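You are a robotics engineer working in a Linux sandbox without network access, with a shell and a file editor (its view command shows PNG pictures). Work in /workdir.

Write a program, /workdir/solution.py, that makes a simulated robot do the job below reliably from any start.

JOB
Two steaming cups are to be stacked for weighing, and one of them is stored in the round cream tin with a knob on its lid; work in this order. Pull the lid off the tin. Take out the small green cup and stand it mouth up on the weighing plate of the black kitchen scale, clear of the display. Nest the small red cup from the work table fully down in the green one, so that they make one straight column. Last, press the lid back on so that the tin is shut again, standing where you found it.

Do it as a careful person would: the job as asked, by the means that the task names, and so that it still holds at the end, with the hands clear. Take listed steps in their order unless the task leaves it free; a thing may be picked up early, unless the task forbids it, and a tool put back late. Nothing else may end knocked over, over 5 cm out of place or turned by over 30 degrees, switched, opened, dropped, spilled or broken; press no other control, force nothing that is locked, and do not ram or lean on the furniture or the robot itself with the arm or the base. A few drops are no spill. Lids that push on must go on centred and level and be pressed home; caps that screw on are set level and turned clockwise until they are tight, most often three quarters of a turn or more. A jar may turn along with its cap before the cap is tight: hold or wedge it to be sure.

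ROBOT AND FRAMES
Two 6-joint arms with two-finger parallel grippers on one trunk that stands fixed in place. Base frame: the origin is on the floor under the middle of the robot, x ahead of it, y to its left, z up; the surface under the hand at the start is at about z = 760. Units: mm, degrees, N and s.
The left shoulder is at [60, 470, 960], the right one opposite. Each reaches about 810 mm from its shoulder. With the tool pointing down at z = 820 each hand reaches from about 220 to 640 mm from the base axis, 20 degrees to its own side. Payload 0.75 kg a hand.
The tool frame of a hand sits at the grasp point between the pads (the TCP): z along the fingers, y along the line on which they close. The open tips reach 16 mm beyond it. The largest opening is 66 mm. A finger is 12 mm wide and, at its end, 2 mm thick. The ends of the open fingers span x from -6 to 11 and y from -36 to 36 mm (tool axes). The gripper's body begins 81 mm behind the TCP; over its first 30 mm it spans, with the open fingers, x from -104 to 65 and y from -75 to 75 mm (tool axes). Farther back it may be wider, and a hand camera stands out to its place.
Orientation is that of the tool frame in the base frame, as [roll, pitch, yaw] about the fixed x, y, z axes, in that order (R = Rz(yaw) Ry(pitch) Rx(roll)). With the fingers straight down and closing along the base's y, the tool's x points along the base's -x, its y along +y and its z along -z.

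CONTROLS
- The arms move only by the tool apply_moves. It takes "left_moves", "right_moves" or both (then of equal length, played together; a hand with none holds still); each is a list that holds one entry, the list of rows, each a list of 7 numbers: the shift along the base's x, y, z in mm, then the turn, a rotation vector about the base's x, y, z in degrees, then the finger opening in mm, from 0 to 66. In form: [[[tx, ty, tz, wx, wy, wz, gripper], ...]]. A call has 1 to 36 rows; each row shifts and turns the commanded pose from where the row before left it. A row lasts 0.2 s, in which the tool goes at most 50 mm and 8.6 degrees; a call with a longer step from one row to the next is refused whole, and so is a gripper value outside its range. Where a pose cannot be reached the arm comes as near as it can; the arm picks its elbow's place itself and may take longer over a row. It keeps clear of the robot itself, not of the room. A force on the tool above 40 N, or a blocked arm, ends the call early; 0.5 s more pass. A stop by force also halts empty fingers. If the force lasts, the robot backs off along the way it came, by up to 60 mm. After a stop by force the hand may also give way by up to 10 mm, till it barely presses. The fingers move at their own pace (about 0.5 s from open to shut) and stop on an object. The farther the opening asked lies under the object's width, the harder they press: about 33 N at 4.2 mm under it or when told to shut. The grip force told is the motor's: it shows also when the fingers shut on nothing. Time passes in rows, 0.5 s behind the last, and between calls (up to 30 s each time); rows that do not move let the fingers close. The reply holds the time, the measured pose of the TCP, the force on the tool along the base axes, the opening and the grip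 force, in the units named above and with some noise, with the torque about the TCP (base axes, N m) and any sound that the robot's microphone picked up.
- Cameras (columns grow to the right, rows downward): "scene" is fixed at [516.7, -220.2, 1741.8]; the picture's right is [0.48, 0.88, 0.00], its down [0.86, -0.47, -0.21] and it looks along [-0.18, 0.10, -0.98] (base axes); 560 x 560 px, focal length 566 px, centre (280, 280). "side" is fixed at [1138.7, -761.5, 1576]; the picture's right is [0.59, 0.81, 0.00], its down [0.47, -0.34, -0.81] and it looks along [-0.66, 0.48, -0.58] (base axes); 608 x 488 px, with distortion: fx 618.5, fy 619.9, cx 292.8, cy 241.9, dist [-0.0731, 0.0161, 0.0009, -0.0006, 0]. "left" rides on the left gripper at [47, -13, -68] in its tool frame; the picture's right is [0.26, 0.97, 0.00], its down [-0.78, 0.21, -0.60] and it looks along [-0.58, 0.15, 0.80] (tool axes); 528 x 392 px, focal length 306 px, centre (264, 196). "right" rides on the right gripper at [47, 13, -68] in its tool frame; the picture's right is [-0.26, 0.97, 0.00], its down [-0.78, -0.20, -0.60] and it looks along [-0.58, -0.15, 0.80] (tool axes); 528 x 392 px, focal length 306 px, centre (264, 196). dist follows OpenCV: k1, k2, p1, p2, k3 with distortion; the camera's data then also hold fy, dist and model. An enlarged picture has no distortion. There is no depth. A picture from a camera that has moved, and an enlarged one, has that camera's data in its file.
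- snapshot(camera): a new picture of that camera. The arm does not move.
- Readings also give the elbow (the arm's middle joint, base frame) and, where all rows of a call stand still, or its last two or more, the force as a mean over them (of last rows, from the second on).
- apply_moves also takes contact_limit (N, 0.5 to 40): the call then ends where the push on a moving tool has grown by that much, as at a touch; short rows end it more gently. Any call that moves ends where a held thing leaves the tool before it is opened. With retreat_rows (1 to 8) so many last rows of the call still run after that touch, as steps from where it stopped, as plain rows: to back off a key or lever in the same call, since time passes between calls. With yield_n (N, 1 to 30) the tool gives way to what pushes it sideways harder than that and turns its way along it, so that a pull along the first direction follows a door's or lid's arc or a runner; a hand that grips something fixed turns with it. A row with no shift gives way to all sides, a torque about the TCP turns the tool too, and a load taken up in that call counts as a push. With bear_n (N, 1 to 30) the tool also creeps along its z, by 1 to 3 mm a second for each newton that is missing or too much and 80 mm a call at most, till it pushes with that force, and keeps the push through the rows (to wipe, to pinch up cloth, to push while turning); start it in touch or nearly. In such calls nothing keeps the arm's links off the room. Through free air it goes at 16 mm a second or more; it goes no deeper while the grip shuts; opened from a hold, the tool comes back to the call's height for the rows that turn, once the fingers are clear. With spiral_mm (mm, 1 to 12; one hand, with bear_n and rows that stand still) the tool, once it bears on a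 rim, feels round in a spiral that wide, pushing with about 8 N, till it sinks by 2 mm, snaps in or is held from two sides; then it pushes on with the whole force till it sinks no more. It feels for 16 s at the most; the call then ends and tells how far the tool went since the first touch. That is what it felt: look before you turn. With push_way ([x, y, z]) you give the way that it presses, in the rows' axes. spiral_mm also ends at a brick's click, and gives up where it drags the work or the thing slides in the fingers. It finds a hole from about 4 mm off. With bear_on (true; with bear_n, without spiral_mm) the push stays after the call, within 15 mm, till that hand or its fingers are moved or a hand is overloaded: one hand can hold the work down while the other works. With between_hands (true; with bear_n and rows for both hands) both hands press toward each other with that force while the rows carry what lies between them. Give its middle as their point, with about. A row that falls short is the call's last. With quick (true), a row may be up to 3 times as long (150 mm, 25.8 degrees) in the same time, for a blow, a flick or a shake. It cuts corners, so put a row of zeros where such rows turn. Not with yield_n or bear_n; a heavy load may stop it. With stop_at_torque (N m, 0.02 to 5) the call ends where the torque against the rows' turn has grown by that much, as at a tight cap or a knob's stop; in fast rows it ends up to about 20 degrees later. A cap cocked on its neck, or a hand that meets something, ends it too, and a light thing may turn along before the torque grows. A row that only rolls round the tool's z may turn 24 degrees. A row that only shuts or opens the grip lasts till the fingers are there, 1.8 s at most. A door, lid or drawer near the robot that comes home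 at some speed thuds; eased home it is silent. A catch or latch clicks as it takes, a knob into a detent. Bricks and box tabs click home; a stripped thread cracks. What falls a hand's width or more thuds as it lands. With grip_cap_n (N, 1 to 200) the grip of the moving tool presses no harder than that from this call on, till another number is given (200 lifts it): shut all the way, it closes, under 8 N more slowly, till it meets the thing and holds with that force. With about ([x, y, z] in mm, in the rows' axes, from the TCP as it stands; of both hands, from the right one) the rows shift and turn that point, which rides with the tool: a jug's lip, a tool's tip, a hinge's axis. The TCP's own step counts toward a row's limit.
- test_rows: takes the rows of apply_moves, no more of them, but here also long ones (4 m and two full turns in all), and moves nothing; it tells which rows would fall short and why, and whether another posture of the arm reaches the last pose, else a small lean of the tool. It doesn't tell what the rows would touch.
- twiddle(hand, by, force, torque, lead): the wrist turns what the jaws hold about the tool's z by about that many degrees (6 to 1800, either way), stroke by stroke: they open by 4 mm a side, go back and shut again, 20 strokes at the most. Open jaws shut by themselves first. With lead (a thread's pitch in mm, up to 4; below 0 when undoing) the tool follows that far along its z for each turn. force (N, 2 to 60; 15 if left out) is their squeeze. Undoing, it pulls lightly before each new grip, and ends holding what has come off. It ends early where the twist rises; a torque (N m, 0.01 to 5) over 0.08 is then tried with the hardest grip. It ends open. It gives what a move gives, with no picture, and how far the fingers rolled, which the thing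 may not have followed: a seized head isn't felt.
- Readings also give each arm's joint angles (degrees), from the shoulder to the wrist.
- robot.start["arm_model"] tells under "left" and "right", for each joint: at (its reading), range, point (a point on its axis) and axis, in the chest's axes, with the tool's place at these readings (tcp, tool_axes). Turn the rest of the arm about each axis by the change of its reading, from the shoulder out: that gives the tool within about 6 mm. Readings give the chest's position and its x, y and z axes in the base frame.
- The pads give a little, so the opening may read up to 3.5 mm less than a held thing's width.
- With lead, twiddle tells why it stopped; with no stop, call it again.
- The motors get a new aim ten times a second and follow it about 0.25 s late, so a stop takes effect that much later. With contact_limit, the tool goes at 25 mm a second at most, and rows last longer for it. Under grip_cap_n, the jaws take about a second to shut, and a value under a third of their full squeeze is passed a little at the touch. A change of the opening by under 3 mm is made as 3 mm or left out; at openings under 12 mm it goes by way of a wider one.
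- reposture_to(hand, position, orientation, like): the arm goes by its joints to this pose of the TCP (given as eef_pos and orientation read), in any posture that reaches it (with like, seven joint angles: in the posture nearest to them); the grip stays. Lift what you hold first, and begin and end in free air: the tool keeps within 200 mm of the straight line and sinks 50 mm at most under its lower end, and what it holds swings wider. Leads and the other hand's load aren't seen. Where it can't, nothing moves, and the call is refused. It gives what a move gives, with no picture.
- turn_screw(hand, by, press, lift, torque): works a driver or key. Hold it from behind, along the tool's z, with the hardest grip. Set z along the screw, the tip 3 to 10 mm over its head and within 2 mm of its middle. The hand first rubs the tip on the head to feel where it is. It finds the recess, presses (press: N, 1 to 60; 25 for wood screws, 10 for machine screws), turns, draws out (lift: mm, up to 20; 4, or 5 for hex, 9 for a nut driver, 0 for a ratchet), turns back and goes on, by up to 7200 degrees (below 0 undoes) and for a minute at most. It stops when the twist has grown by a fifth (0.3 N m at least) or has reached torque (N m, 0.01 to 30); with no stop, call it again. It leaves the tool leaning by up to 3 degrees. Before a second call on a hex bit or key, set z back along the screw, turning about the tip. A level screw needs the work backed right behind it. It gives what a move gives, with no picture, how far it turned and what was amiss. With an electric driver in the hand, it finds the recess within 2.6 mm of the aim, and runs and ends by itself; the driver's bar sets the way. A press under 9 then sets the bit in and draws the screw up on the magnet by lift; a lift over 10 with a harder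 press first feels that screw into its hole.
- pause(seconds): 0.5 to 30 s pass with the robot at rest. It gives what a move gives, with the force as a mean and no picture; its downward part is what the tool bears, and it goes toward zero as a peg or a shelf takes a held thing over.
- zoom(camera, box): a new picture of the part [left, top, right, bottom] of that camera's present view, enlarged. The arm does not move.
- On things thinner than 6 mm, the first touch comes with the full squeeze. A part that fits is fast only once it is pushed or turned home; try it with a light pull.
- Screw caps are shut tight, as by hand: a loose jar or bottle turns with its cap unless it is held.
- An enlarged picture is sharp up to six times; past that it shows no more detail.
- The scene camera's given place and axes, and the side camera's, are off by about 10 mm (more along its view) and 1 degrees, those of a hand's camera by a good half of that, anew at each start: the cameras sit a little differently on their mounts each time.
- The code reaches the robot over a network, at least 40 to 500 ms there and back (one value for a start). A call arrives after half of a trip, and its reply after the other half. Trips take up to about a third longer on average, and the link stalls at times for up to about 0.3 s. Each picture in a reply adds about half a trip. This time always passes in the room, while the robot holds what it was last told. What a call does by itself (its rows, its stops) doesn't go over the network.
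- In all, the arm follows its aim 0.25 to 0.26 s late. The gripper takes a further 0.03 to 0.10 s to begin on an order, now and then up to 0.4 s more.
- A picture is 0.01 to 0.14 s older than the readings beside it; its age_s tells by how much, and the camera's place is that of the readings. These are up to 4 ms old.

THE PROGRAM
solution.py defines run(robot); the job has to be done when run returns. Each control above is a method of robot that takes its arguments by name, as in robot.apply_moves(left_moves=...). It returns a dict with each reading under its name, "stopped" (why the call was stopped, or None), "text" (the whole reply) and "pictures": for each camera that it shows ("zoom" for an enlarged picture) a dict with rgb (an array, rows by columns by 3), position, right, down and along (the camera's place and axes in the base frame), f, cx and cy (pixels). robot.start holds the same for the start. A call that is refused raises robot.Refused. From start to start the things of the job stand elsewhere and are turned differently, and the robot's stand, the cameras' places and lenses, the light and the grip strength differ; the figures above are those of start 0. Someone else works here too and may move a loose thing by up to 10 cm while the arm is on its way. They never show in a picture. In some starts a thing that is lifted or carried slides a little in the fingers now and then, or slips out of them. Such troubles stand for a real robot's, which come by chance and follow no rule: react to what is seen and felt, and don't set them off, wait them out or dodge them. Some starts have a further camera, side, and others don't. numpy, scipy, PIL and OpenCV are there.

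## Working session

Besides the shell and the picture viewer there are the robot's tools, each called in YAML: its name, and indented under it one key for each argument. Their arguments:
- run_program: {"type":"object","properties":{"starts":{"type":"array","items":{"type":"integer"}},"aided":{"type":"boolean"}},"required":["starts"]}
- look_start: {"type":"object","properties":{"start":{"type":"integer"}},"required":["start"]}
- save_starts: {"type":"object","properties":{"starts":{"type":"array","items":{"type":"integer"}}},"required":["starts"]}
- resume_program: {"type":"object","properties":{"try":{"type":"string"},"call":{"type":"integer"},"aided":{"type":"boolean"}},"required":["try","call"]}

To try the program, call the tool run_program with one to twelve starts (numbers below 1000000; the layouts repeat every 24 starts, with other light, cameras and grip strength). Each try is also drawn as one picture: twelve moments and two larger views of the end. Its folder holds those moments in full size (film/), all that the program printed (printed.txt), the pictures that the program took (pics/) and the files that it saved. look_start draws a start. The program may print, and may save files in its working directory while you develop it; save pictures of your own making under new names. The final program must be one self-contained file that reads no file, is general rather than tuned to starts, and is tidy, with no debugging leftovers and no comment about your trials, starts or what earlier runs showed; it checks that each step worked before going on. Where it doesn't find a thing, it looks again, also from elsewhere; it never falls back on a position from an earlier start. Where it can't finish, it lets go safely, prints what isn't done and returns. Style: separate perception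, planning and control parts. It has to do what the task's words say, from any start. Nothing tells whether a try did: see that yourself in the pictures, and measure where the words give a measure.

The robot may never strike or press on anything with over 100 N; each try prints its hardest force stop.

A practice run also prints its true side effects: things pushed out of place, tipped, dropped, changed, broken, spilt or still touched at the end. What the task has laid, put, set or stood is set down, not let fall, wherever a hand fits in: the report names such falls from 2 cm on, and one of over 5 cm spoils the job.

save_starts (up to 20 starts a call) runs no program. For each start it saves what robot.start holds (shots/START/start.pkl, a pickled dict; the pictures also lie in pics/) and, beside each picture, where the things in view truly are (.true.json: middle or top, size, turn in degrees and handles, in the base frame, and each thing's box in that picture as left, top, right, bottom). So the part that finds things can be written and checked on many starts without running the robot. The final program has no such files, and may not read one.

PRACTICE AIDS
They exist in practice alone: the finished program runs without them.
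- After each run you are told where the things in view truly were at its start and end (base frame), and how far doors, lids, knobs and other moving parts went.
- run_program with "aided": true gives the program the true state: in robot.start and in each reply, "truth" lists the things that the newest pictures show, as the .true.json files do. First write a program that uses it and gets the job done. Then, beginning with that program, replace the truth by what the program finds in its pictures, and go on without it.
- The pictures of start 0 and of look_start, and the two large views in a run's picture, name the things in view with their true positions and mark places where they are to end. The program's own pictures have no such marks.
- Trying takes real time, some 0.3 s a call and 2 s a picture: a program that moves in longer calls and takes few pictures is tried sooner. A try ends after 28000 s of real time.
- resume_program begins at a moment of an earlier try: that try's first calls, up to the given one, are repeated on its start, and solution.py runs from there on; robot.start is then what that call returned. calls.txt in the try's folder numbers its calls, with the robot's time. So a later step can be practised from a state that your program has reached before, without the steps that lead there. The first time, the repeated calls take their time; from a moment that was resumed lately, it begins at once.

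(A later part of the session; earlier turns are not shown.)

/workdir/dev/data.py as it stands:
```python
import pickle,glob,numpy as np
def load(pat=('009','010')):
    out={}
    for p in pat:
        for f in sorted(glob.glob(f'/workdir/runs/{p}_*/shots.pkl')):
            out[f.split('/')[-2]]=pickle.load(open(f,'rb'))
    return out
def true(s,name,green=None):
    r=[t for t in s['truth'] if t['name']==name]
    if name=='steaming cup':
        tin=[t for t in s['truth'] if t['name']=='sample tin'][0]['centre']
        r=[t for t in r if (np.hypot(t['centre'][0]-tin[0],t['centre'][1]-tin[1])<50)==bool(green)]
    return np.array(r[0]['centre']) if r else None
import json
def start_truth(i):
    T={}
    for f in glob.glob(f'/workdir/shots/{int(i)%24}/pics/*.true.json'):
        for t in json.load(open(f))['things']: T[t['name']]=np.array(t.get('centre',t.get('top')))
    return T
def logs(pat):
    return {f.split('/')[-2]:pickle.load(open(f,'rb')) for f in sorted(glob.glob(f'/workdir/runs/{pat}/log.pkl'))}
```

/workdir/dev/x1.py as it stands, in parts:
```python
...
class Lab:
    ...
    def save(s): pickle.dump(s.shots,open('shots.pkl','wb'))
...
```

run_program:
  starts: [324,325,326,327,328,329,330,331,332,333,334,335]

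```text
start 324: the program ran to its end; ended at 205 s after 161 calls; force stops 0; side effects: none; picture: runs/046_start324/film.png
truly, at the start (base frame, mm): sample tin middle [450.0, -279.0, 800.0], turned -90.0 degrees; kitchen scale pan top [468.0, -79.0, 778.0], turned -90.0 degrees; steaming cup middle [346.0, 103.0, 775.0], turned 21.0 degrees; kitchen scale middle [450.0, -79.0, 769.0], turned -90.0 degrees; kitchen scale tare button middle [364.0, -134.0, 779.0], slid to -0.0 (shut 0.0, open 2.0); lid middle [450.0, -279.0, 848.0], turned -90.0 degrees; raw noodle nest middle [317.0, 405.0, 769.0]
truly, at the end (base frame, mm): sample tin middle [452.0, -279.0, 800.0], turned -91.0 degrees; steaming cup middle [472.0, -72.0, 793.0], turned -66.0 degrees; kitchen scale pan top [468.0, -79.0, 778.0], turned -90.0 degrees; steaming cup middle [472.0, -72.0, 805.0], turned 43.0 degrees; cup top [472.0, -72.0, 782.0], turned -66.0 degrees; noodle press barrel middle [405.0, 505.0, 799.0], turned -127.0 degrees; raw noodle nest middle [257.0, 463.0, 769.0]; mesh steaming mat middle [355.0, 506.0, 767.0], its own corners [[271.0, 657.0, 774.0], [219.0, 394.0, 774.0], [489.0, 412.0, 765.0], [493.0, 644.0, 773.0]], 100% lying open; raw noodle nest middle [317.0, 405.0, 769.0]; noodle press plunger middle [439.0, 478.0, 800.0], turned -127.0 degrees; bamboo tray middle [376.0, 499.0, 765.0], turned -57.0 degrees; lid middle [452.0, -279.0, 848.0], turned -90.0 degrees
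truly, parts that move: kitchen scale tare button slides from 0 (shut) to 2 (open) mm: -0 at the start, -0 to -0 on the way, -0 at the end; dial turns from 0 (shut) to 355 (open) degrees: 0 at the start, 0 to 0 on the way, 0 at the end
The job is done.

start 325: the program ran to its end; ended at 231 s after 166 calls; force stops 0; side effects: none; picture: runs/046_start325/film.png
truly, at the start (base frame, mm): sample tin middle [440.0, -210.0, 800.0], turned -90.0 degrees; kitchen scale pan top [458.0, -10.0, 778.0], turned -90.0 degrees; steaming cup middle [437.0, 188.0, 775.0], turned 40.0 degrees; lid middle [440.0, -210.0, 848.0], turned -90.0 degrees; kitchen scale tare button middle [354.0, -65.0, 779.0], slid to -0.0 (shut 0.0, open 2.0); kitchen scale middle [440.0, -10.0, 769.0], turned -90.0 degrees; raw noodle nest middle [467.0, 405.0, 769.0]
truly, at the end (base frame, mm): sample tin middle [441.0, -210.0, 800.0], turned -90.0 degrees; steaming cup middle [450.0, -8.0, 793.0], turned -48.0 degrees; kitchen scale pan top [458.0, -10.0, 778.0], turned -90.0 degrees; steaming cup middle [451.0, -8.0, 805.0], turned 104.0 degrees; cup top [450.0, -8.0, 782.0], turned -48.0 degrees; raw noodle nest middle [407.0, 463.0, 769.0]; raw noodle nest middle [423.0, 564.0, 769.0]; die cap middle [520.0, 532.0, 797.0], turned -127.0 degrees; raw noodle nest middle [467.0, 405.0, 769.0]; lid middle [441.0, -210.0, 847.0], turned -90.0 degrees; raw noodle nest middle [501.0, 527.0, 768.0]; mesh steaming mat middle [505.0, 506.0, 767.0], its own corners [[421.0, 657.0, 774.0], [369.0, 394.0, 774.0], [639.0, 412.0, 765.0], [643.0, 644.0, 773.0]], 100% lying open; bamboo tray middle [526.0, 499.0, 765.0], turned -57.0 degrees; raw noodle nest middle [490.0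, 622.0, 770.0]; noodle press barrel middle [555.0, 505.0, 799.0], turned -127.0 degrees; noodle press plunger middle [589.0, 478.0, 800.0], turned -127.0 degrees
truly, parts that move: kitchen scale tare button slides from 0 (shut) to 2 (open) mm: -0 at the start, -0 to -0 on the way, -0 at the end; dial turns from 0 (shut) to 355 (open) degrees: 0 at the start, 0 to 0 on the way, 0 at the end
The job is done.

start 326: the program ran to its end; ended at 222 s after 169 calls; force stops 0; side effects: none; picture: runs/046_start326/film.png
truly, at the start (base frame, mm): sample tin middle [450.0, -243.0, 800.0], turned -90.0 degrees; kitchen scale pan top [468.0, -43.0, 778.0], turned -90.0 degrees; steaming cup middle [369.0, 139.0, 775.0], turned -22.0 degrees; lid middle [450.0, -243.0, 848.0], turned -90.0 degrees; kitchen scale tare button middle [364.0, -98.0, 779.0], slid to -0.0 (shut 0.0, open 2.0); kitchen scale middle [450.0, -43.0, 769.0], turned -90.0 degrees
truly, at the end (base frame, mm): sample tin middle [452.0, -242.0, 800.0], turned -90.0 degrees; steaming cup middle [468.0, -43.0, 793.0], turned -69.0 degrees; kitchen scale pan top [468.0, -43.0, 778.0], turned -90.0 degrees; steaming cup middle [468.0, -43.0, 804.0], turned -76.0 degrees; cup top [468.0, -43.0, 782.0], turned -69.0 degrees; bamboo tray middle [376.0, 549.0, 765.0], turned -57.0 degrees; lid middle [452.0, -242.0, 848.0], turned -90.0 degrees
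truly, parts that move: kitchen scale tare button slides from 0 (shut) to 2 (open) mm: -0 at the start, -0 to -0 on the way, -0 at the end; dial turns from 0 (shut) to 355 (open) degrees: 0 at the start, 0 to 0 on the way, 0 at the end
The job is done.

start 327: the program ran to its end; ended at 242 s after 164 calls; force stops 0; side effects: none; picture: runs/046_start327/film.png
truly, at the start (base frame, mm): sample tin middle [450.0, -335.0, 800.0], turned -90.0 degrees; kitchen scale pan top [468.0, -135.0, 778.0], turned -90.0 degrees; steaming cup middle [345.0, 142.0, 775.0], turned 39.0 degrees; kitchen scale tare button middle [364.0, -190.0, 779.0], slid to -0.0 (shut 0.0, open 2.0); lid middle [450.0, -335.0, 848.0], turned -90.0 degrees; kitchen scale middle [450.0, -135.0, 769.0], turned -90.0 degrees
truly, at the end (base frame, mm): sample tin middle [453.0, -335.0, 800.0], turned -90.0 degrees; steaming cup middle [473.0, -132.0, 793.0], turned -51.0 degrees; kitchen scale pan top [468.0, -135.0, 778.0], turned -90.0 degrees; steaming cup middle [472.0, -132.0, 804.0], turned -53.0 degrees; cup top [473.0, -132.0, 782.0], turned -51.0 degrees; die cap middle [370.0, 582.0, 797.0], turned -127.0 degrees; lid middle [453.0, -335.0, 848.0], turned -91.0 degrees; noodle press barrel middle [405.0, 555.0, 799.0], turned -127.0 degrees; raw noodle nest middle [317.0, 455.0, 769.0]; raw noodle nest middle [257.0, 513.0, 769.0]; noodle press plunger middle [439.0, 528.0, 800.0], turned -127.0 degrees; mesh steaming mat middle [355.0, 556.0, 767.0], its own corners [[271.0, 707.0, 774.0], [219.0, 444.0, 774.0], [489.0, 462.0, 765.0], [493.0, 694.0, 773.0]], 100% lying open; raw noodle nest middle [351.0, 577.0, 768.0]; bamboo tray middle [376.0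, 549.0, 765.0], turned -57.0 degrees; raw noodle nest middle [273.0, 614.0, 769.0]; raw noodle nest middle [340.0, 672.0, 770.0]
truly, parts that move: kitchen scale tare button slides from 0 (shut) to 2 (open) mm: -0 at the start, -0 to -0 on the way, -0 at the end
The job is done.

start 328: the program ran to its end; ended at 275 s after 209 calls; force stops 0; side effects: none; picture: runs/046_start328/film.png
truly, at the start (base frame, mm): sample tin middle [450.0, -72.0, 800.0], turned -90.0 degrees; kitchen scale pan top [468.0, 128.0, 778.0], turned -90.0 degrees; steaming cup middle [472.0, 273.0, 775.0], turned 161.0 degrees; lid middle [450.0, -72.0, 848.0], turned -90.0 degrees; kitchen scale tare button middle [364.0, 73.0, 779.0], slid to -0.0 (shut 0.0, open 2.0); kitchen scale middle [450.0, 128.0, 769.0], turned -90.0 degrees; raw noodle nest middle [317.0, 505.0, 769.0]
truly, at the end (base frame, mm): sample tin middle [451.0, -71.0, 800.0], turned -90.0 degrees; steaming cup middle [477.0, 124.0, 793.0], turned -84.0 degrees; kitchen scale pan top [468.0, 128.0, 778.0], turned -90.0 degrees; steaming cup middle [478.0, 124.0, 804.0], turned 177.0 degrees; cup top [477.0, 124.0, 782.0], turned -84.0 degrees; raw noodle nest middle [317.0, 505.0, 769.0]; raw noodle nest middle [257.0, 563.0, 769.0]; noodle press barrel middle [405.0, 605.0, 799.0], turned -127.0 degrees; noodle press plunger middle [439.0, 578.0, 800.0], turned -127.0 degrees; mesh steaming mat middle [355.0, 606.0, 767.0], its own corners [[271.0, 757.0, 774.0], [219.0, 494.0, 774.0], [489.0, 512.0, 765.0], [493.0, 744.0, 773.0]], 100% lying open; bamboo tray middle [376.0, 599.0, 765.0], turned -57.0 degrees
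truly, parts that move: kitchen scale tare button slides from 0 (shut) to 2 (open) mm: -0 at the start, -0 to -0 on the way, -0 at the end; dial turns from 0 (shut) to 355 (open) degrees: 0 at the start, 0 to 0 on the way, 0 at the end
The job is done.

start 329: the program ran to its end; ended at 220 s after 167 calls; force stops 0; side effects: none; picture: runs/046_start329/film.png
truly, at the start (base frame, mm): sample tin middle [450.0, -274.0, 800.0], turned -90.0 degrees; kitchen scale pan top [468.0, -74.0, 778.0], turned -90.0 degrees; steaming cup middle [430.0, 112.0, 775.0], turned 28.0 degrees; lid middle [450.0, -274.0, 848.0], turned -90.0 degrees; kitchen scale tare button middle [364.0, -129.0, 779.0], slid to -0.0 (shut 0.0, open 2.0); kitchen scale middle [450.0, -74.0, 769.0], turned -90.0 degrees
truly, at the end (base frame, mm): sample tin middle [452.0, -274.0, 800.0], turned -90.0 degrees; steaming cup middle [475.0, -72.0, 793.0], turned -40.0 degrees; kitchen scale pan top [468.0, -74.0, 778.0], turned -90.0 degrees; steaming cup middle [475.0, -72.0, 804.0], turned -29.0 degrees; cup top [475.0, -72.0, 782.0], turned -40.0 degrees; lid middle [452.0, -274.0, 848.0], turned -90.0 degrees
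truly, parts that move: kitchen scale tare button slides from 0 (shut) to 2 (open) mm: -0 at the start, -0 to -0 on the way, -0 at the end; dial turns from 0 (shut) to 355 (open) degrees: 0 at the start, 0 to 0 on the way, 0 at the end
The job is done.

start 330: the program ran to its end; ended at 249 s after 195 calls; force stops 0; side effects: none; picture: runs/046_start330/film.png
truly, at the start (base frame, mm): sample tin middle [500.0, -324.0, 800.0], turned -90.0 degrees; kitchen scale pan top [518.0, -124.0, 778.0], turned -90.0 degrees; steaming cup middle [459.0, 85.0, 775.0], turned 161.0 degrees; lid middle [500.0, -324.0, 848.0], turned -90.0 degrees; kitchen scale tare button middle [414.0, -179.0, 779.0], slid to -0.0 (shut 0.0, open 2.0); kitchen scale middle [500.0, -124.0, 769.0], turned -90.0 degrees
truly, at the end (base frame, mm): sample tin middle [502.0, -324.0, 800.0], turned -90.0 degrees; steaming cup middle [522.0, -117.0, 793.0], turned -90.0 degrees; kitchen scale pan top [518.0, -124.0, 778.0], turned -90.0 degrees; steaming cup middle [522.0, -117.0, 804.0], turned 101.0 degrees; cup top [522.0, -117.0, 782.0], turned -90.0 degrees; lid middle [502.0, -324.0, 848.0], turned -90.0 degrees; kitchen scale tare button middle [414.0, -179.0, 779.0], slid to -0.0 (shut 0.0, open 2.0)
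truly, parts that move: kitchen scale tare button slides from 0 (shut) to 2 (open) mm: -0 at the start, -0 to -0 on the way, -0 at the end; dial turns from 0 (shut) to 355 (open) degrees: 0 at the start, 0 to 0 on the way, 0 at the end
Setback: there is no free place on the table
Setback: there is no free place on the table
The job is done.

start 331: the program ran to its end; ended at 257 s after 187 calls; force stops 0; side effects: none; picture: runs/046_start331/film.png
truly, at the start (base frame, mm): sample tin middle [448.0, -210.0, 800.0], turned -90.0 degrees; kitchen scale pan top [466.0, -10.0, 778.0], turned -90.0 degrees; steaming cup middle [420.0, 171.0, 775.0], turned 96.0 degrees; kitchen scale middle [448.0, -10.0, 769.0], turned -90.0 degrees; kitchen scale tare button middle [362.0, -65.0, 779.0], slid to -0.0 (shut 0.0, open 2.0); lid middle [448.0, -210.0, 848.0], turned -90.0 degrees; raw noodle nest middle [367.0, 405.0, 769.0]; raw noodle nest middle [307.0, 463.0, 769.0]; noodle press plunger middle [490.0, 478.0, 800.0], turned -127.0 degrees
truly, at the end (base frame, mm): sample tin middle [449.0, -209.0, 800.0], turned -90.0 degrees; steaming cup middle [467.0, -6.0, 793.0], turned -124.0 degrees; kitchen scale pan top [466.0, -10.0, 778.0], turned -90.0 degrees; steaming cup middle [467.0, -6.0, 804.0], turned 157.0 degrees; cup top [467.0, -6.0, 782.0], turned -124.0 degrees; die cap middle [420.0, 532.0, 797.0], turned -127.0 degrees; raw noodle nest middle [307.0, 463.0, 769.0]; raw noodle nest middle [323.0, 564.0, 769.0]; raw noodle nest middle [367.0, 405.0, 769.0]; noodle press barrel middle [455.0, 505.0, 799.0], turned -127.0 degrees; raw noodle nest middle [401.0, 527.0, 768.0]; mesh steaming mat middle [405.0, 506.0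, 767.0], its own corners [[321.0, 657.0, 774.0], [269.0, 394.0, 774.0], [540.0, 412.0, 765.0], [544.0, 644.0, 773.0]], 100% lying open; bamboo tray middle [426.0, 499.0, 765.0], turned -57.0 degrees; noodle press plunger middle [490.0, 478.0, 800.0], turned -127.0 degrees; raw noodle nest middle [390.0, 622.0, 770.0]; lid middle [449.0, -209.0, 848.0], turned -90.0 degrees
truly, parts that move: kitchen scale tare button slides from 0 (shut) to 2 (open) mm: -0 at the start, -0 to -0 on the way, -0 at the end
Setback: the red cup is not where it was seen
The job is done.

start 332: the program ran to its end; ended at 292 s after 208 calls; force stops 0; side effects: none; picture: runs/046_start332/film.png
truly, at the start (base frame, mm): sample tin middle [450.0, -282.0, 800.0], turned -90.0 degrees; kitchen scale pan top [468.0, -82.0, 778.0], turned -90.0 degrees; steaming cup middle [527.0, 79.0, 775.0], turned 35.0 degrees; lid middle [450.0, -282.0, 848.0], turned -90.0 degrees; kitchen scale middle [450.0, -82.0, 769.0], turned -90.0 degrees; kitchen scale tare button middle [364.0, -137.0, 779.0], slid to -0.0 (shut 0.0, open 2.0); raw noodle nest middle [317.0, 405.0, 769.0]
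truly, at the end (base frame, mm): sample tin middle [452.0, -281.0, 800.0], turned -90.0 degrees; steaming cup middle [469.0, -82.0, 793.0], turned -79.0 degrees; kitchen scale pan top [468.0, -82.0, 778.0], turned -90.0 degrees; steaming cup middle [469.0, -82.0, 804.0], turned -27.0 degrees; cup top [469.0, -82.0, 782.0], turned -79.0 degrees; noodle press barrel middle [405.0, 505.0, 799.0], turned -127.0 degrees; raw noodle nest middle [257.0, 463.0, 769.0]; mesh steaming mat middle [355.0, 506.0, 767.0], its own corners [[271.0, 657.0, 774.0], [219.0, 394.0, 774.0], [489.0, 412.0, 765.0], [493.0, 644.0, 773.0]], 100% lying open; raw noodle nest middle [317.0, 405.0, 769.0]; raw noodle nest middle [273.0, 564.0, 769.0]; noodle press plunger middle [439.0, 478.0, 800.0], turned -127.0 degrees; bamboo tray middle [376.0, 499.0, 765.0], turned -57.0 degrees; lid middle [452.0, -281.0, 849.0], turned -91.0 degrees
truly, parts that move: kitchen scale tare button slides from 0 (shut) to 2 (open) mm: -0 at the start, -0 to -0 on the way, -0 at the end; dial turns from 0 (shut) to 355 (open) degrees: 0 at the start, 0 to 0 on the way, 0 at the end
The job is done.

start 333: the program ran to its end; ended at 317 s after 188 calls; force stops 0; side effects: none; picture: runs/046_start333/film.png
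truly, at the start (base frame, mm): sample tin middle [449.0, -210.0, 800.0], turned -90.0 degrees; kitchen scale pan top [467.0, -10.0, 778.0], turned -90.0 degrees; steaming cup middle [401.0, 135.0, 775.0], turned 96.0 degrees; lid middle [449.0, -210.0, 848.0], turned -90.0 degrees; kitchen scale tare button middle [363.0, -65.0, 779.0], slid to -0.0 (shut 0.0, open 2.0); kitchen scale middle [449.0, -10.0, 769.0], turned -90.0 degrees
truly, at the end (base frame, mm): sample tin middle [453.0, -207.0, 800.0], turned -89.0 degrees; steaming cup middle [465.0, -6.0, 793.0], turned -87.0 degrees; kitchen scale pan top [467.0, -10.0, 778.0], turned -90.0 degrees; steaming cup middle [465.0, -6.0, 804.0], turned 147.0 degrees; cup top [465.0, -6.0, 782.0], turned -87.0 degrees; mesh steaming mat middle [505.0, 506.0, 767.0], its own corners [[421.0, 657.0, 774.0], [369.0, 394.0, 774.0], [639.0, 412.0, 765.0], [643.0, 644.0, 773.0]], 100% lying open; lid middle [453.0, -207.0, 848.0], turned -90.0 degrees
truly, parts that move: kitchen scale tare button slides from 0 (shut) to 2 (open) mm: -0 at the start, -0 to -0 on the way, -0 at the end; dial turns from 0 (shut) to 355 (open) degrees: 0 at the start, 0 to 0 on the way, 0 at the end
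Setback: the red cup is not where it was seen
The job is done.

start 334: the program ran to its end; ended at 208 s after 151 calls; force stops 0; side effects: none; picture: runs/046_start334/film.png
truly, at the start (base frame, mm): sample tin middle [331.0, -360.0, 800.0], turned -90.0 degrees; kitchen scale pan top [349.0, -160.0, 778.0], turned -90.0 degrees; steaming cup middle [284.0, -23.0, 775.0], turned -90.0 degrees; kitchen scale middle [331.0, -160.0, 769.0], turned -90.0 degrees; lid middle [331.0, -360.0, 848.0], turned -90.0 degrees; kitchen scale tare button middle [245.0, -215.0, 779.0], slid to -0.0 (shut 0.0, open 2.0); raw noodle nest middle [317.0, 255.0, 769.0]; raw noodle nest middle [257.0, 313.0, 769.0]; noodle press plunger middle [439.0, 328.0, 800.0], turned -127.0 degrees; noodle press barrel middle [405.0, 355.0, 799.0], turned -127.0 degrees
truly, at the end (base frame, mm): sample tin middle [332.0, -359.0, 800.0], turned -90.0 degrees; steaming cup middle [356.0, -153.0, 793.0], turned -48.0 degrees; kitchen scale pan top [349.0, -160.0, 778.0], turned -90.0 degrees; steaming cup middle [357.0, -153.0, 805.0], turned -112.0 degrees; cup top [356.0, -153.0, 782.0], turned -48.0 degrees; lid middle [332.0, -359.0, 848.0], turned -90.0 degrees; noodle press barrel middle [405.0, 355.0, 799.0], turned -127.0 degrees; mesh steaming mat middle [355.0, 356.0, 767.0], its own corners [[271.0, 507.0, 774.0], [219.0, 244.0, 774.0], [490.0, 262.0, 765.0], [494.0, 494.0, 773.0]], 100% lying open; bamboo tray middle [376.0, 349.0, 765.0], turned -57.0 degrees; raw noodle nest middle [257.0, 313.0, 769.0]; noodle press plunger middle [439.0, 328.0, 800.0], turned -127.0 degrees; raw noodle nest middle [317.0, 255.0, 769.0]; kitchen scale tare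 button middle [245.0, -215.0, 779.0], slid to -0.0 (shut 0.0, open 2.0); kitchen scale middle [331.0, -160.0, 769.0], turned -90.0 degrees
truly, parts that move: kitchen scale tare button slides from 0 (shut) to 2 (open) mm: -0 at the start, -0 to -0 on the way, -0 at the end; dial turns from 0 (shut) to 355 (open) degrees: 0 at the start, 0 to 0 on the way, 0 at the end
The job is done.

start 335: the program ran to its end; ended at 248 s after 166 calls; force stops 0; side effects: none; picture: runs/046_start335/film.png
truly, at the start (base frame, mm): sample tin middle [341.0, -110.0, 800.0], turned -90.0 degrees; kitchen scale pan top [359.0, 90.0, 778.0], turned -90.0 degrees; steaming cup middle [434.0, 279.0, 775.0], turned -142.0 degrees; lid middle [341.0, -110.0, 848.0], turned -90.0 degrees; kitchen scale middle [341.0, 90.0, 769.0], turned -90.0 degrees; kitchen scale tare button middle [255.0, 35.0, 779.0], slid to -0.0 (shut 0.0, open 2.0); raw noodle nest middle [317.0, 505.0, 769.0]
truly, at the end (base frame, mm): sample tin middle [342.0, -108.0, 800.0], turned -91.0 degrees; steaming cup middle [369.0, 85.0, 793.0], turned -13.0 degrees; kitchen scale pan top [359.0, 90.0, 778.0], turned -90.0 degrees; steaming cup middle [369.0, 85.0, 805.0], turned -164.0 degrees; cup top [369.0, 85.0, 782.0], turned -13.0 degrees; raw noodle nest middle [317.0, 505.0, 769.0]; noodle press barrel middle [405.0, 605.0, 799.0], turned -127.0 degrees; raw noodle nest middle [257.0, 563.0, 769.0]; die cap middle [370.0, 632.0, 797.0], turned -127.0 degrees; noodle press plunger middle [439.0, 578.0, 800.0], turned -127.0 degrees; mesh steaming mat middle [355.0, 606.0, 767.0], its own corners [[271.0, 757.0, 774.0], [219.0, 494.0, 774.0], [489.0, 512.0, 765.0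], [493.0, 744.0, 773.0]], 100% lying open; bamboo tray middle [376.0, 599.0, 765.0], turned -57.0 degrees; raw noodle nest middle [351.0, 627.0, 768.0]; raw noodle nest middle [273.0, 664.0, 769.0]; raw noodle nest middle [340.0, 722.0, 770.0]; raw noodle nest middle [432.0, 721.0, 770.0]
truly, parts that move: kitchen scale tare button slides from 0 (shut) to 2 (open) mm: -0 at the start, -0 to -0 on the way, -0 at the end; dial turns from 0 (shut) to 355 (open) degrees: 0 at the start, 0 to 0 on the way, 0 at the end
The job is done.
```

View /workdir/runs/046_start328/film.png

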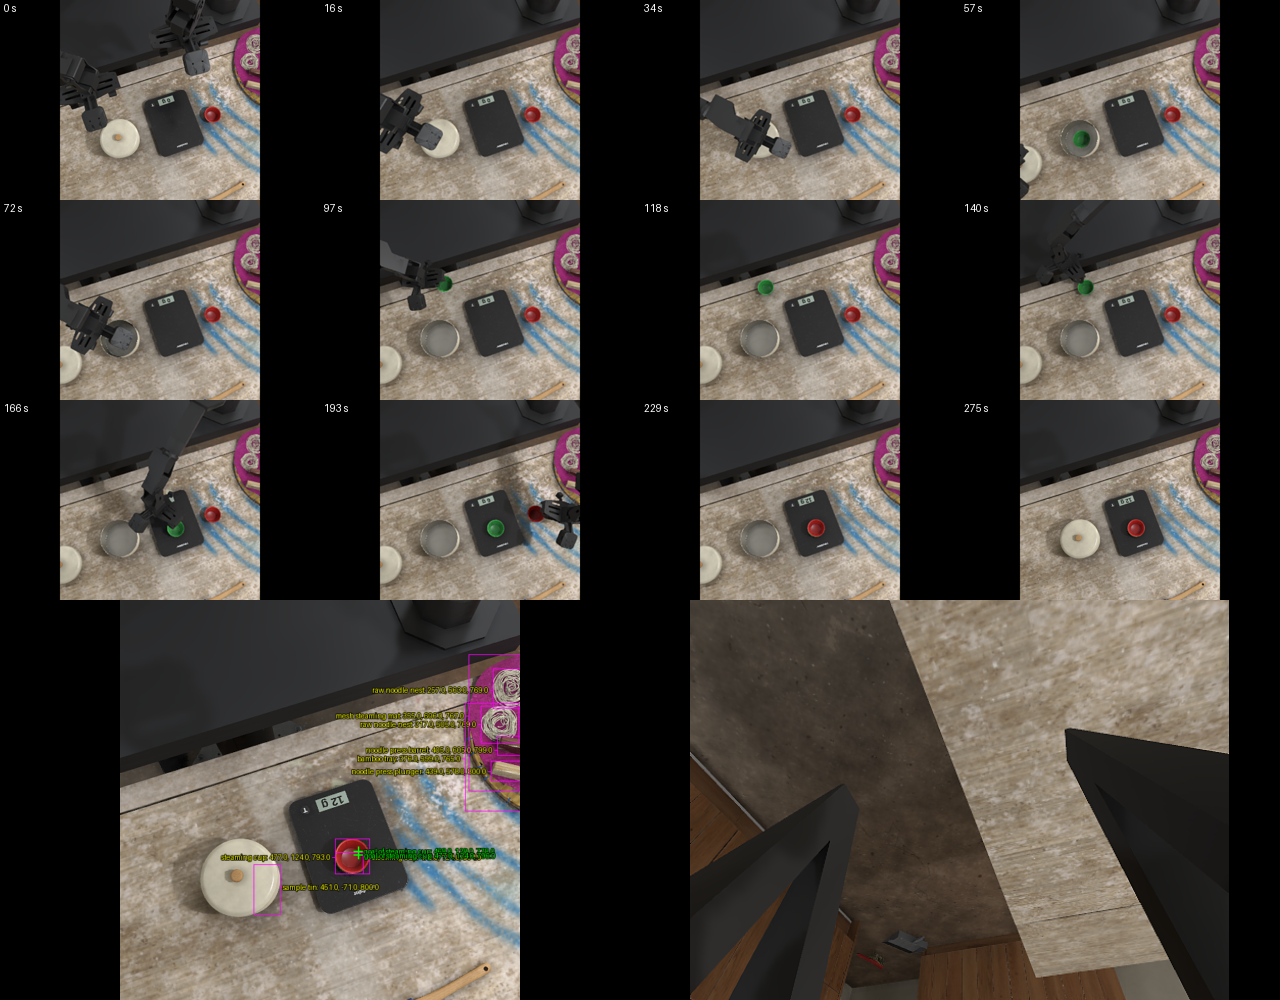

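```bash
cd /workdir && ls runs/046_start330/pics | head -60; head -60 runs/046_start330/calls.txt | cut -c1-160; grep -n "def free_spots" -B30 -A45 src/c3_find.py
```

```text
000_left.json
000_left.png
000_right.json
000_right.png
000_scene.json
000_scene.png
000_side.json
000_side.png
004_scene.json
004_scene.png
007_right.json
007_right.png
010_right.json
010_right.png
012_right.json
012_right.png
014_right.json
014_right.png
017_right.json
017_right.png
019_right.json
019_right.png
021_right.json
021_right.png
024_right.json
024_right.png
026_right.json
026_right.png
028_right.json
028_right.png
031_right.json
031_right.png
033_right.json
033_right.png
035_right.json
035_right.png
038_right.json
038_right.png
040_right.json
040_right.png
043_right.json
043_right.png
045_right.json
045_right.png
047_right.json
047_right.png
050_right.json
050_right.png
054_right.json
054_right.png
057_right.json
057_right.png
059_right.json
059_right.png
064_right.json
064_right.png
069_right.json
069_right.png
084_right.json
084_right.png
1 1.9 s apply_moves
2 5.1 s apply_moves
3 5.2 s snapshot
4 7.6 s apply_moves
5 9.8 s apply_moves
6 9.8 s snapshot
7 13.0 s apply_moves
8 13.1 s snapshot
9 15.3 s apply_moves
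10 15.4 s snapshot
11 17.8 s apply_moves
12 17.9 s snapshot
13 19.5 s apply_moves
14 19.6 s snapshot
15 21.7 s apply_moves
16 21.8 s snapshot
17 23.6 s apply_moves
18 23.7 s snapshot
19 26.0 s apply_moves
20 26.1 s snapshot
21 27.5 s apply_moves
22 27.6 s snapshot
23 29.9 s apply_moves
24 30.0 s snapshot
25 31.6 s apply_moves
26 31.7 s snapshot
27 33.8 s apply_moves
28 33.9 s snapshot
29 35.8 s apply_moves
30 35.9 s snapshot
31 38.1 s apply_moves
32 38.2 s snapshot
33 40.5 s apply_moves
34 40.6 s snapshot
35 43.8 s apply_moves
36 43.9 s snapshot
37 45.4 s apply_moves
38 45.5 s snapshot
39 47.5 s apply_moves
40 47.6 s snapshot
41 49.7 s apply_moves
42 49.8 s snapshot
43 53.4 s apply_moves
44 55.0 s apply_moves
45 55.1 s snapshot
46 56.3 s apply_moves
47 57.8 s apply_moves
48 57.8 s snapshot
49 59.1 s apply_moves
50 59.2 s snapshot
51 60.3 s apply_moves
52 61.5 s apply_moves
53 63.8 s apply_moves
54 63.8 s snapshot
55 65.2 s apply_moves
56 67.6 s apply_moves
57 69.4 s apply_moves
58 69.5 s snapshot
59 70.9 s apply_moves
60 72.5 s apply_moves
132-        sides = [mean_over(yaw, sign * (length + 6), 0, 3.5, width - 3) for sign in (-1, 1)]
133-        ends = [mean_over(yaw, 0, sign * (width + 8), length - 3, 4) for sign in (-1, 1)]
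134-        return mean_over(yaw, 0, 0, length - 3, width - 3) - np.max(sides + ends, 0)
135-
136-    yaws = np.arange(0, 180, 10)
137-    scores = np.array([contrast(yaw) for yaw in yaws])
138-    places = plan.peaks((scores.max(0) - 0.15) * plan.shown, 40)[:4]
139-    return [(place, yaws[scores[:, apart(plan.points, place) == 0].argmax()]) for place in places]
140-
141-
142-def find_scale(view):
143-    """The black scale, or None."""
144-    scales = [Scale(view, place - turn(UP * way) @ DISPLAY_CENTRE, way)
145-              for place, yaw in find_displays(view) for way in (yaw, yaw + 180)]
146-    scales = [scale for scale in scales if scale.agree > LEAST_AGREE["scale"]]
147-    return max(scales, key=lambda scale: scale.agree, default=None)
148-
149-
150-def clutter_map(view, step=4.0):
151-    """The table as a plan, and how unlike the bare table each of its points looks."""
152-    plan = Plan(view, TABLE, step, (130, -860), (800, 700))
153-    logs = np.log(cv2.medianBlur(plan.image(np.dstack(channels(view))), 5) + 0.05)
154-    light, tint = logs.mean(2), logs - logs.mean(2, keepdims=True)
155-    usual = plan.shown & (np.abs(light - np.percentile(light[plan.shown], 70)) < 0.3)
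156-    odd = np.maximum(np.linalg.norm(tint - np.median(tint[usual], 0), axis=2) / 0.18,
157-                     np.abs(light - np.median(light[usual])) / 0.6)
158-    edges = ndimage.gaussian_gradient_magnitude(light, 1.0) / 0.07
159-    return plan, np.where(plan.shown, np.maximum(odd, edges), np.inf)
160-
161-
162:def free_spots(view, radius, landmarks):
163-    """Points with bare table all round them, and how far it reaches. Bare ground counts as
164-    table only where it runs up to one of the landmarks, which are known to stand on it."""
165-    plan, clutter = clutter_map(view)
166-    patches = ndimage.label(clutter < 1)[0]
167-    beside = np.any([apart(plan.points, place) < 140 for place in landmarks], 0)
168-    table = np.isin(patches, patches[beside & (patches > 0)])
169-    room = ndimage.distance_transform_edt(np.pad(table, 1))[1:-1, 1:-1] * plan.step
170-    free = room[::3, ::3] > radius
171-    return plan.points[::3, ::3][free], room[::3, ::3][free]
```

```bash
cd /workdir && cat dev/common.py | head -60; cat runs/046_start330/pics/010_right.json; python - <<'E'
from PIL import Image
import glob
fs=['004_scene','010_right','012_right','014_right','017_right','019_right','021_right','024_right','026_right','028_right','031_right','033_right','035_right','038_right','040_right','043_right']
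W,H=396,294
im=Image.new('RGB',(W*4,H*4))
for i,f in enumerate(fs):
    im.paste(Image.open(f'runs/046_start330/pics/{f}.png').resize((W,H)),((i%4)*W,(i//4)*H))
im.save('view/a.png')
E
```

```text
import sys,time; sys.path.insert(0,'/workdir/dev')
import glob as _g
exec(''.join(open(f).read() for f in sorted(_g.glob('/workdir/src/[a-c]*.py'))))
from data import *; from mont import mont
np.set_printoptions(precision=1,suppress=True,linewidth=200)
def draw(v,name,f,txt=''):
    im=v.rgb[:,:,::-1].copy(); im[v.hidden]//=2; im[v.hidden]+=np.uint8([60,0,0]); R=tilt_to(f.axis)
    for p in SHAPES[name]:
        for q in v.project(f.centre+p.outlines(v,f.centre,R).reshape(-1,3)@R.T): cv2.circle(im,tuple(np.rint(q.clip(-999,2999)).astype(int)),1,(0,255,255),-1)
    cv2.putText(im,f'{txt} {f.seen:.2f} {f.agree:.2f}',(4,380),0,0.6,(0,255,255),2)
    return im
def mounts(k,S):
    M={}
    for side in ('right','left'):
        ss=[s for s in S if s['side']==side and s['cam']==side and s['width']>65][:3]
        M[side]=Mount(ss[0]['pic'],ss[0]['pos'],ss[0]['rot'])
        for s in ss[:2]: M[side].add(s['pic'],s['width'])
        if not M[side].measured: print(k,side,'NOT MEASURED')
    return M
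def hv(e):
    if e['cam'] in('scene','side'): return View(e['pic'])
    v=View(e['pic'],e['pos']+e['rot']@e['mount'][0],e['rot']@e['mount'][1])
    for hull in finger_hulls(e['width']): v.hide(e['pos']+hull@e['rot'].T)
    return v
{"position": [424.2, -327.4, 1075.3], "right": [0.5658, 0.8245, -0.0109], "down": [0.6705, -0.4523, 0.5882], "along": [0.48, -0.3401, -0.8086], "f": 306.4, "cx": 264.0, "cy": 196.0, "age_s": 0.021}
```

View /workdir/view/a.png

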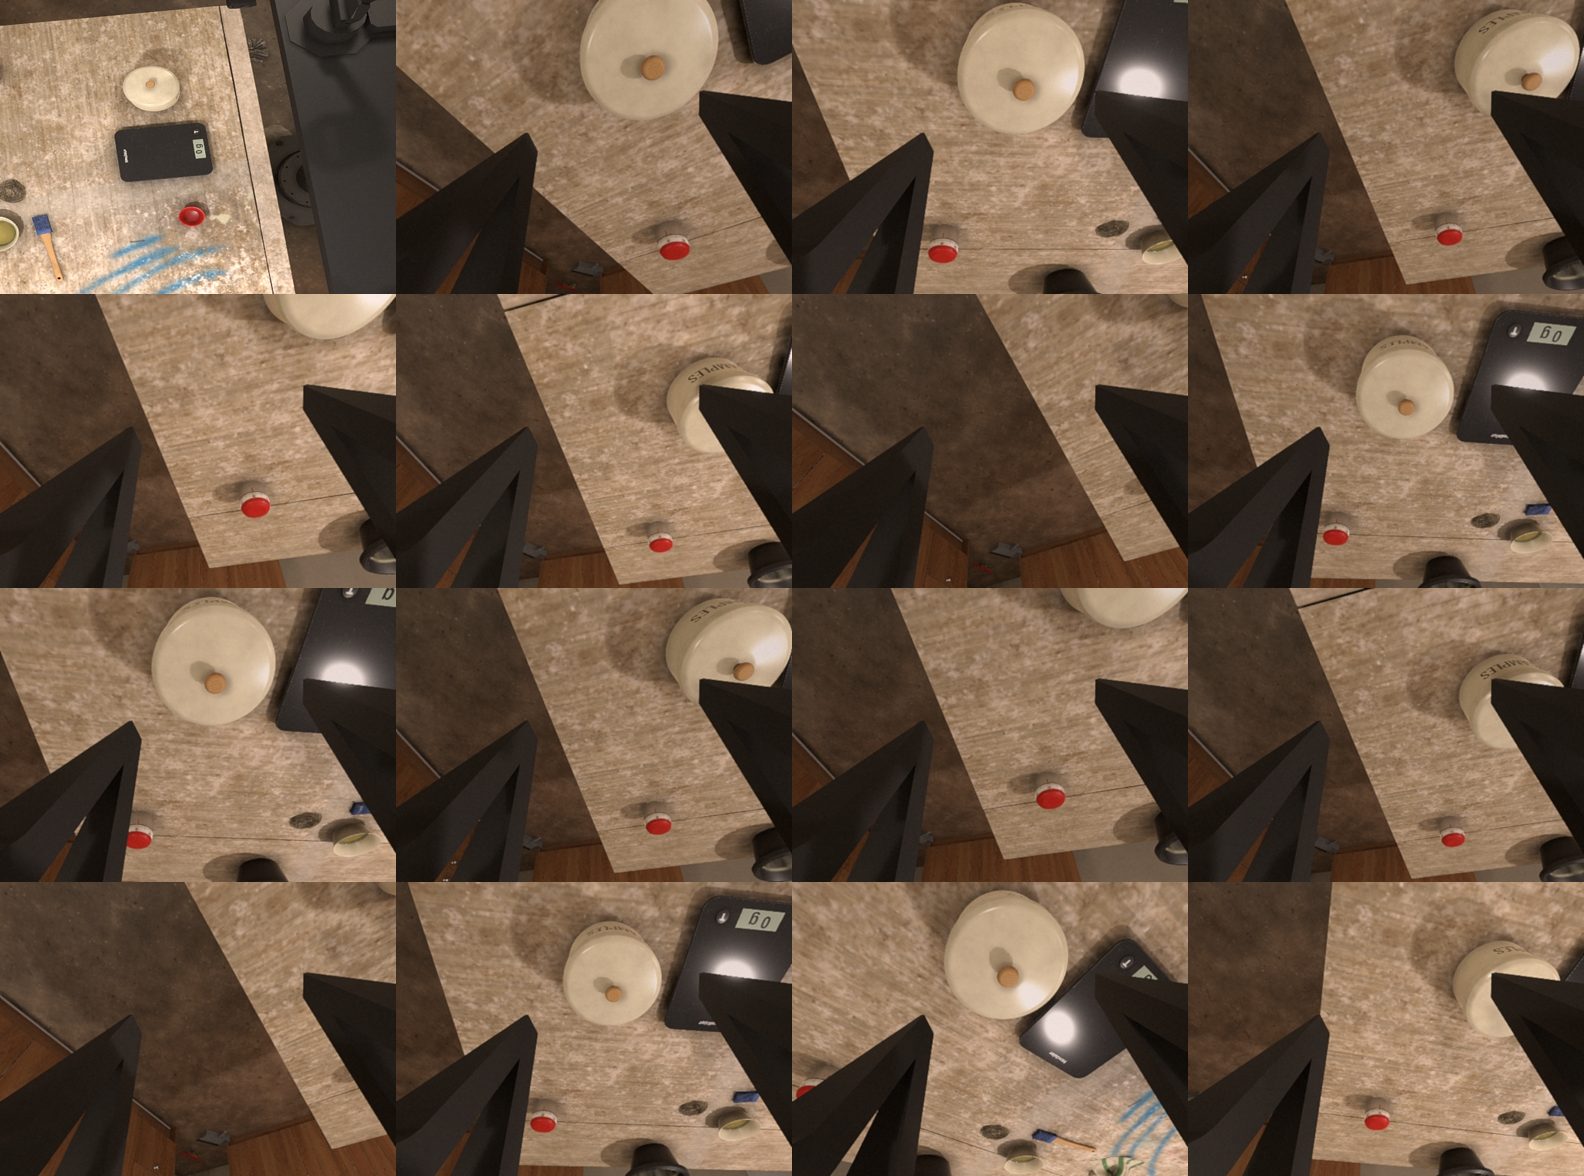

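```bash
cd /workdir && cat src/a_head.py | sed -n 25,70p; grep -n "class Plan" -A32 src/*.py; grep -n "def plan_look" -A22 src/d1_plan.py; cat dev/data.py | head -40
```

```text
FINGERTIP = np.array([2.5, 0.0, 16.0])
OPEN = 66.0
WRIST, LINK = 200.0, 303.0
EASY_REACH, FULL_REACH = 575.0, 586.0
STANDING_REACH, TAKING_REACH = 655.0, 680.0

# The shapes of the things.
TABLE = 760.0
SCALE_HALF, SCALE_HEIGHT = np.array([110.0, 85.0, 0.0]), 18.0
PLATE_CENTRE = np.array([18.0, 0.0, 0.0])
DISPLAY_CENTRE, DISPLAY_HALF = np.array([-86.0, 0.0, 0.0]), np.array([13.0, 31.0, 0.0])
CUP_RADIUS, CUP_HEIGHT, CUP_SLOPE, NEST_STEP = 30.0, 29.0, 21.5, 11.0
TIN_RADIUS, TIN_HEIGHT = 63.5, 80.0
LID_RADIUS, LID_HEIGHT, LID_OVERLAP = 66.0, 39.0, 14.0
LID_RISE = LID_HEIGHT - LID_OVERLAP

CUPS = ("red", "green")
NAMES = {"red": "the red cup", "green": "the green cup", "lid": "the lid", "tin": "the tin"}
RADII = {"red": CUP_RADIUS, "green": CUP_RADIUS, "lid": LID_RADIUS, "tin": TIN_RADIUS}
SIZES = {"red": CUP_HEIGHT, "green": CUP_HEIGHT, "lid": LID_HEIGHT}

# The heights at which each thing is looked for, the usual one first: the lid may be on the tin,
# on the table, or leaning between the two.
HEIGHTS = {"red": [TABLE + CUP_HEIGHT], "green": [TABLE + CUP_HEIGHT], "tin": [TABLE + TIN_HEIGHT],
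           "lid": [TABLE + TIN_HEIGHT + LID_RISE, TABLE + LID_HEIGHT, TABLE + TIN_HEIGHT - 8]}

# How the things are handled: forces in N, and what counts as held, in place or fallen.
PINCH_FORCE, LID_PRESS = 20.0, 34.0
PINCH_DEPTH = {"green": 13.0, "red": 9.0}
LEAST_WIDTH = {"red": 0.9, "green": 0.9, "lid": 6.0}
PLATE_LEEWAY, TIN_LEEWAY = 22.0, 10.0
UPRIGHT, LYING, MOUTH_DOWN = 6.0, 42.0, 120.0


class Setback(Exception):
    """A step did not go as planned, and is to be taken up again from what is seen."""


class Missing(Setback):
    """A whole search has been in vain."""


def turn(vector):
    """Rotation matrix of a rotation vector."""
    return cv2.Rodrigues(np.radians(np.asarray(vector, float)))[0]

src/c3_find.py:3:class Plan:
src/c3_find.py-4-    """A view resampled onto a level plane, as seen from straight above."""
src/c3_find.py-5-
src/c3_find.py-6-    def __init__(self, view, height, step, low=(130, -780), high=(800, 620)):
src/c3_find.py-7-        x, y = np.meshgrid(np.arange(low[0], high[0], step), np.arange(low[1], high[1], step), indexing="ij")
src/c3_find.py-8-        self.points = np.dstack([x, y, np.full(x.shape, height)]).astype(float)
src/c3_find.py-9-        self.pixels = view.project(self.points)
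src/c3_find.py-10-        self.shown = view.shows(self.pixels)
src/c3_find.py-11-        self.step = step
src/c3_find.py-12-
src/c3_find.py-13-    def image(self, field):
src/c3_find.py-14-        return sample(np.ascontiguousarray(field), self.pixels)
src/c3_find.py-15-
src/c3_find.py-16-    def ring_mean(self, image, inner, outer):
src/c3_find.py-17-        """The mean of what is shown between two radii around each point, and its share of the ring."""
src/c3_find.py-18-        half = int(outer / self.step)
src/c3_find.py-19-        radius = np.hypot(*np.mgrid[-half:half + 1, -half:half + 1]) * self.step
src/c3_find.py-20-        ring = np.float32((radius >= inner) & (radius <= outer))
src/c3_find.py-21-        total, share = (cv2.filter2D(np.float32(a), -1, ring / ring.sum(), borderType=cv2.BORDER_CONSTANT)
src/c3_find.py-22-                        for a in (image * self.shown, self.shown))
src/c3_find.py-23-        return total / np.maximum(share, 1e-3), share
src/c3_find.py-24-
src/c3_find.py-25-    def peaks(self, score, spacing):
src/c3_find.py-26-        """The points where a score is positive and has a peak, the best first."""
src/c3_find.py-27-        best = (score == ndimage.maximum_filter(score, int(spacing / self.step))) & (score > 0)
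src/c3_find.py-28-        return self.points[best][np.argsort(-score[best])]
src/c3_find.py-29-
src/c3_find.py-30-
src/c3_find.py-31-def blob_score(plan, view, name):
src/c3_find.py-32-    """How much a disc of the thing's colour stands out from the ring around it."""
src/c3_find.py-33-    r, g, b = channels(view)
src/c3_find.py-34-    if name == "lid":
src/c3_find.py-35-        image = plan.image(woodiness(view))
188:def plan_look(kin, place, distance, spin):
189-    """The tool pose that shows a place beyond the fingers, leaning outward no more than it must."""
190-    point = place + 0.3 * distance * kin.facing(place, spin=spin)[:, 0]
191-    for lean in range(0, 41, 5):
192-        rotation = kin.facing(point, lean, spin)
193-        position = point - rotation @ (distance * UP)
194-        if np.linalg.norm(position - WRIST * rotation[:, 2] - kin.shoulder) < EASY_REACH - 15:
195-            break
196-    return position, rotation
import pickle,glob,numpy as np
def load(pat=('009','010')):
    out={}
    for p in pat:
        for f in sorted(glob.glob(f'/workdir/runs/{p}_*/shots.pkl')):
            out[f.split('/')[-2]]=pickle.load(open(f,'rb'))
    return out
def true(s,name,green=None):
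    r=[t for t in s['truth'] if t['name']==name]
    if name=='steaming cup':
        tin=[t for t in s['truth'] if t['name']=='sample tin'][0]['centre']
        r=[t for t in r if (np.hypot(t['centre'][0]-tin[0],t['centre'][1]-tin[1])<50)==bool(green)]
    return np.array(r[0]['centre']) if r else None
import json
def start_truth(i):
    T={}
    for f in glob.glob(f'/workdir/shots/{int(i)%24}/pics/*.true.json'):
        for t in json.load(open(f))['things']: T[t['name']]=np.array(t.get('centre',t.get('top')))
    return T
def logs(pat):
    return {f.split('/')[-2]:pickle.load(open(f,'rb')) for f in sorted(glob.glob(f'/workdir/runs/{pat}/log.pkl'))}
```

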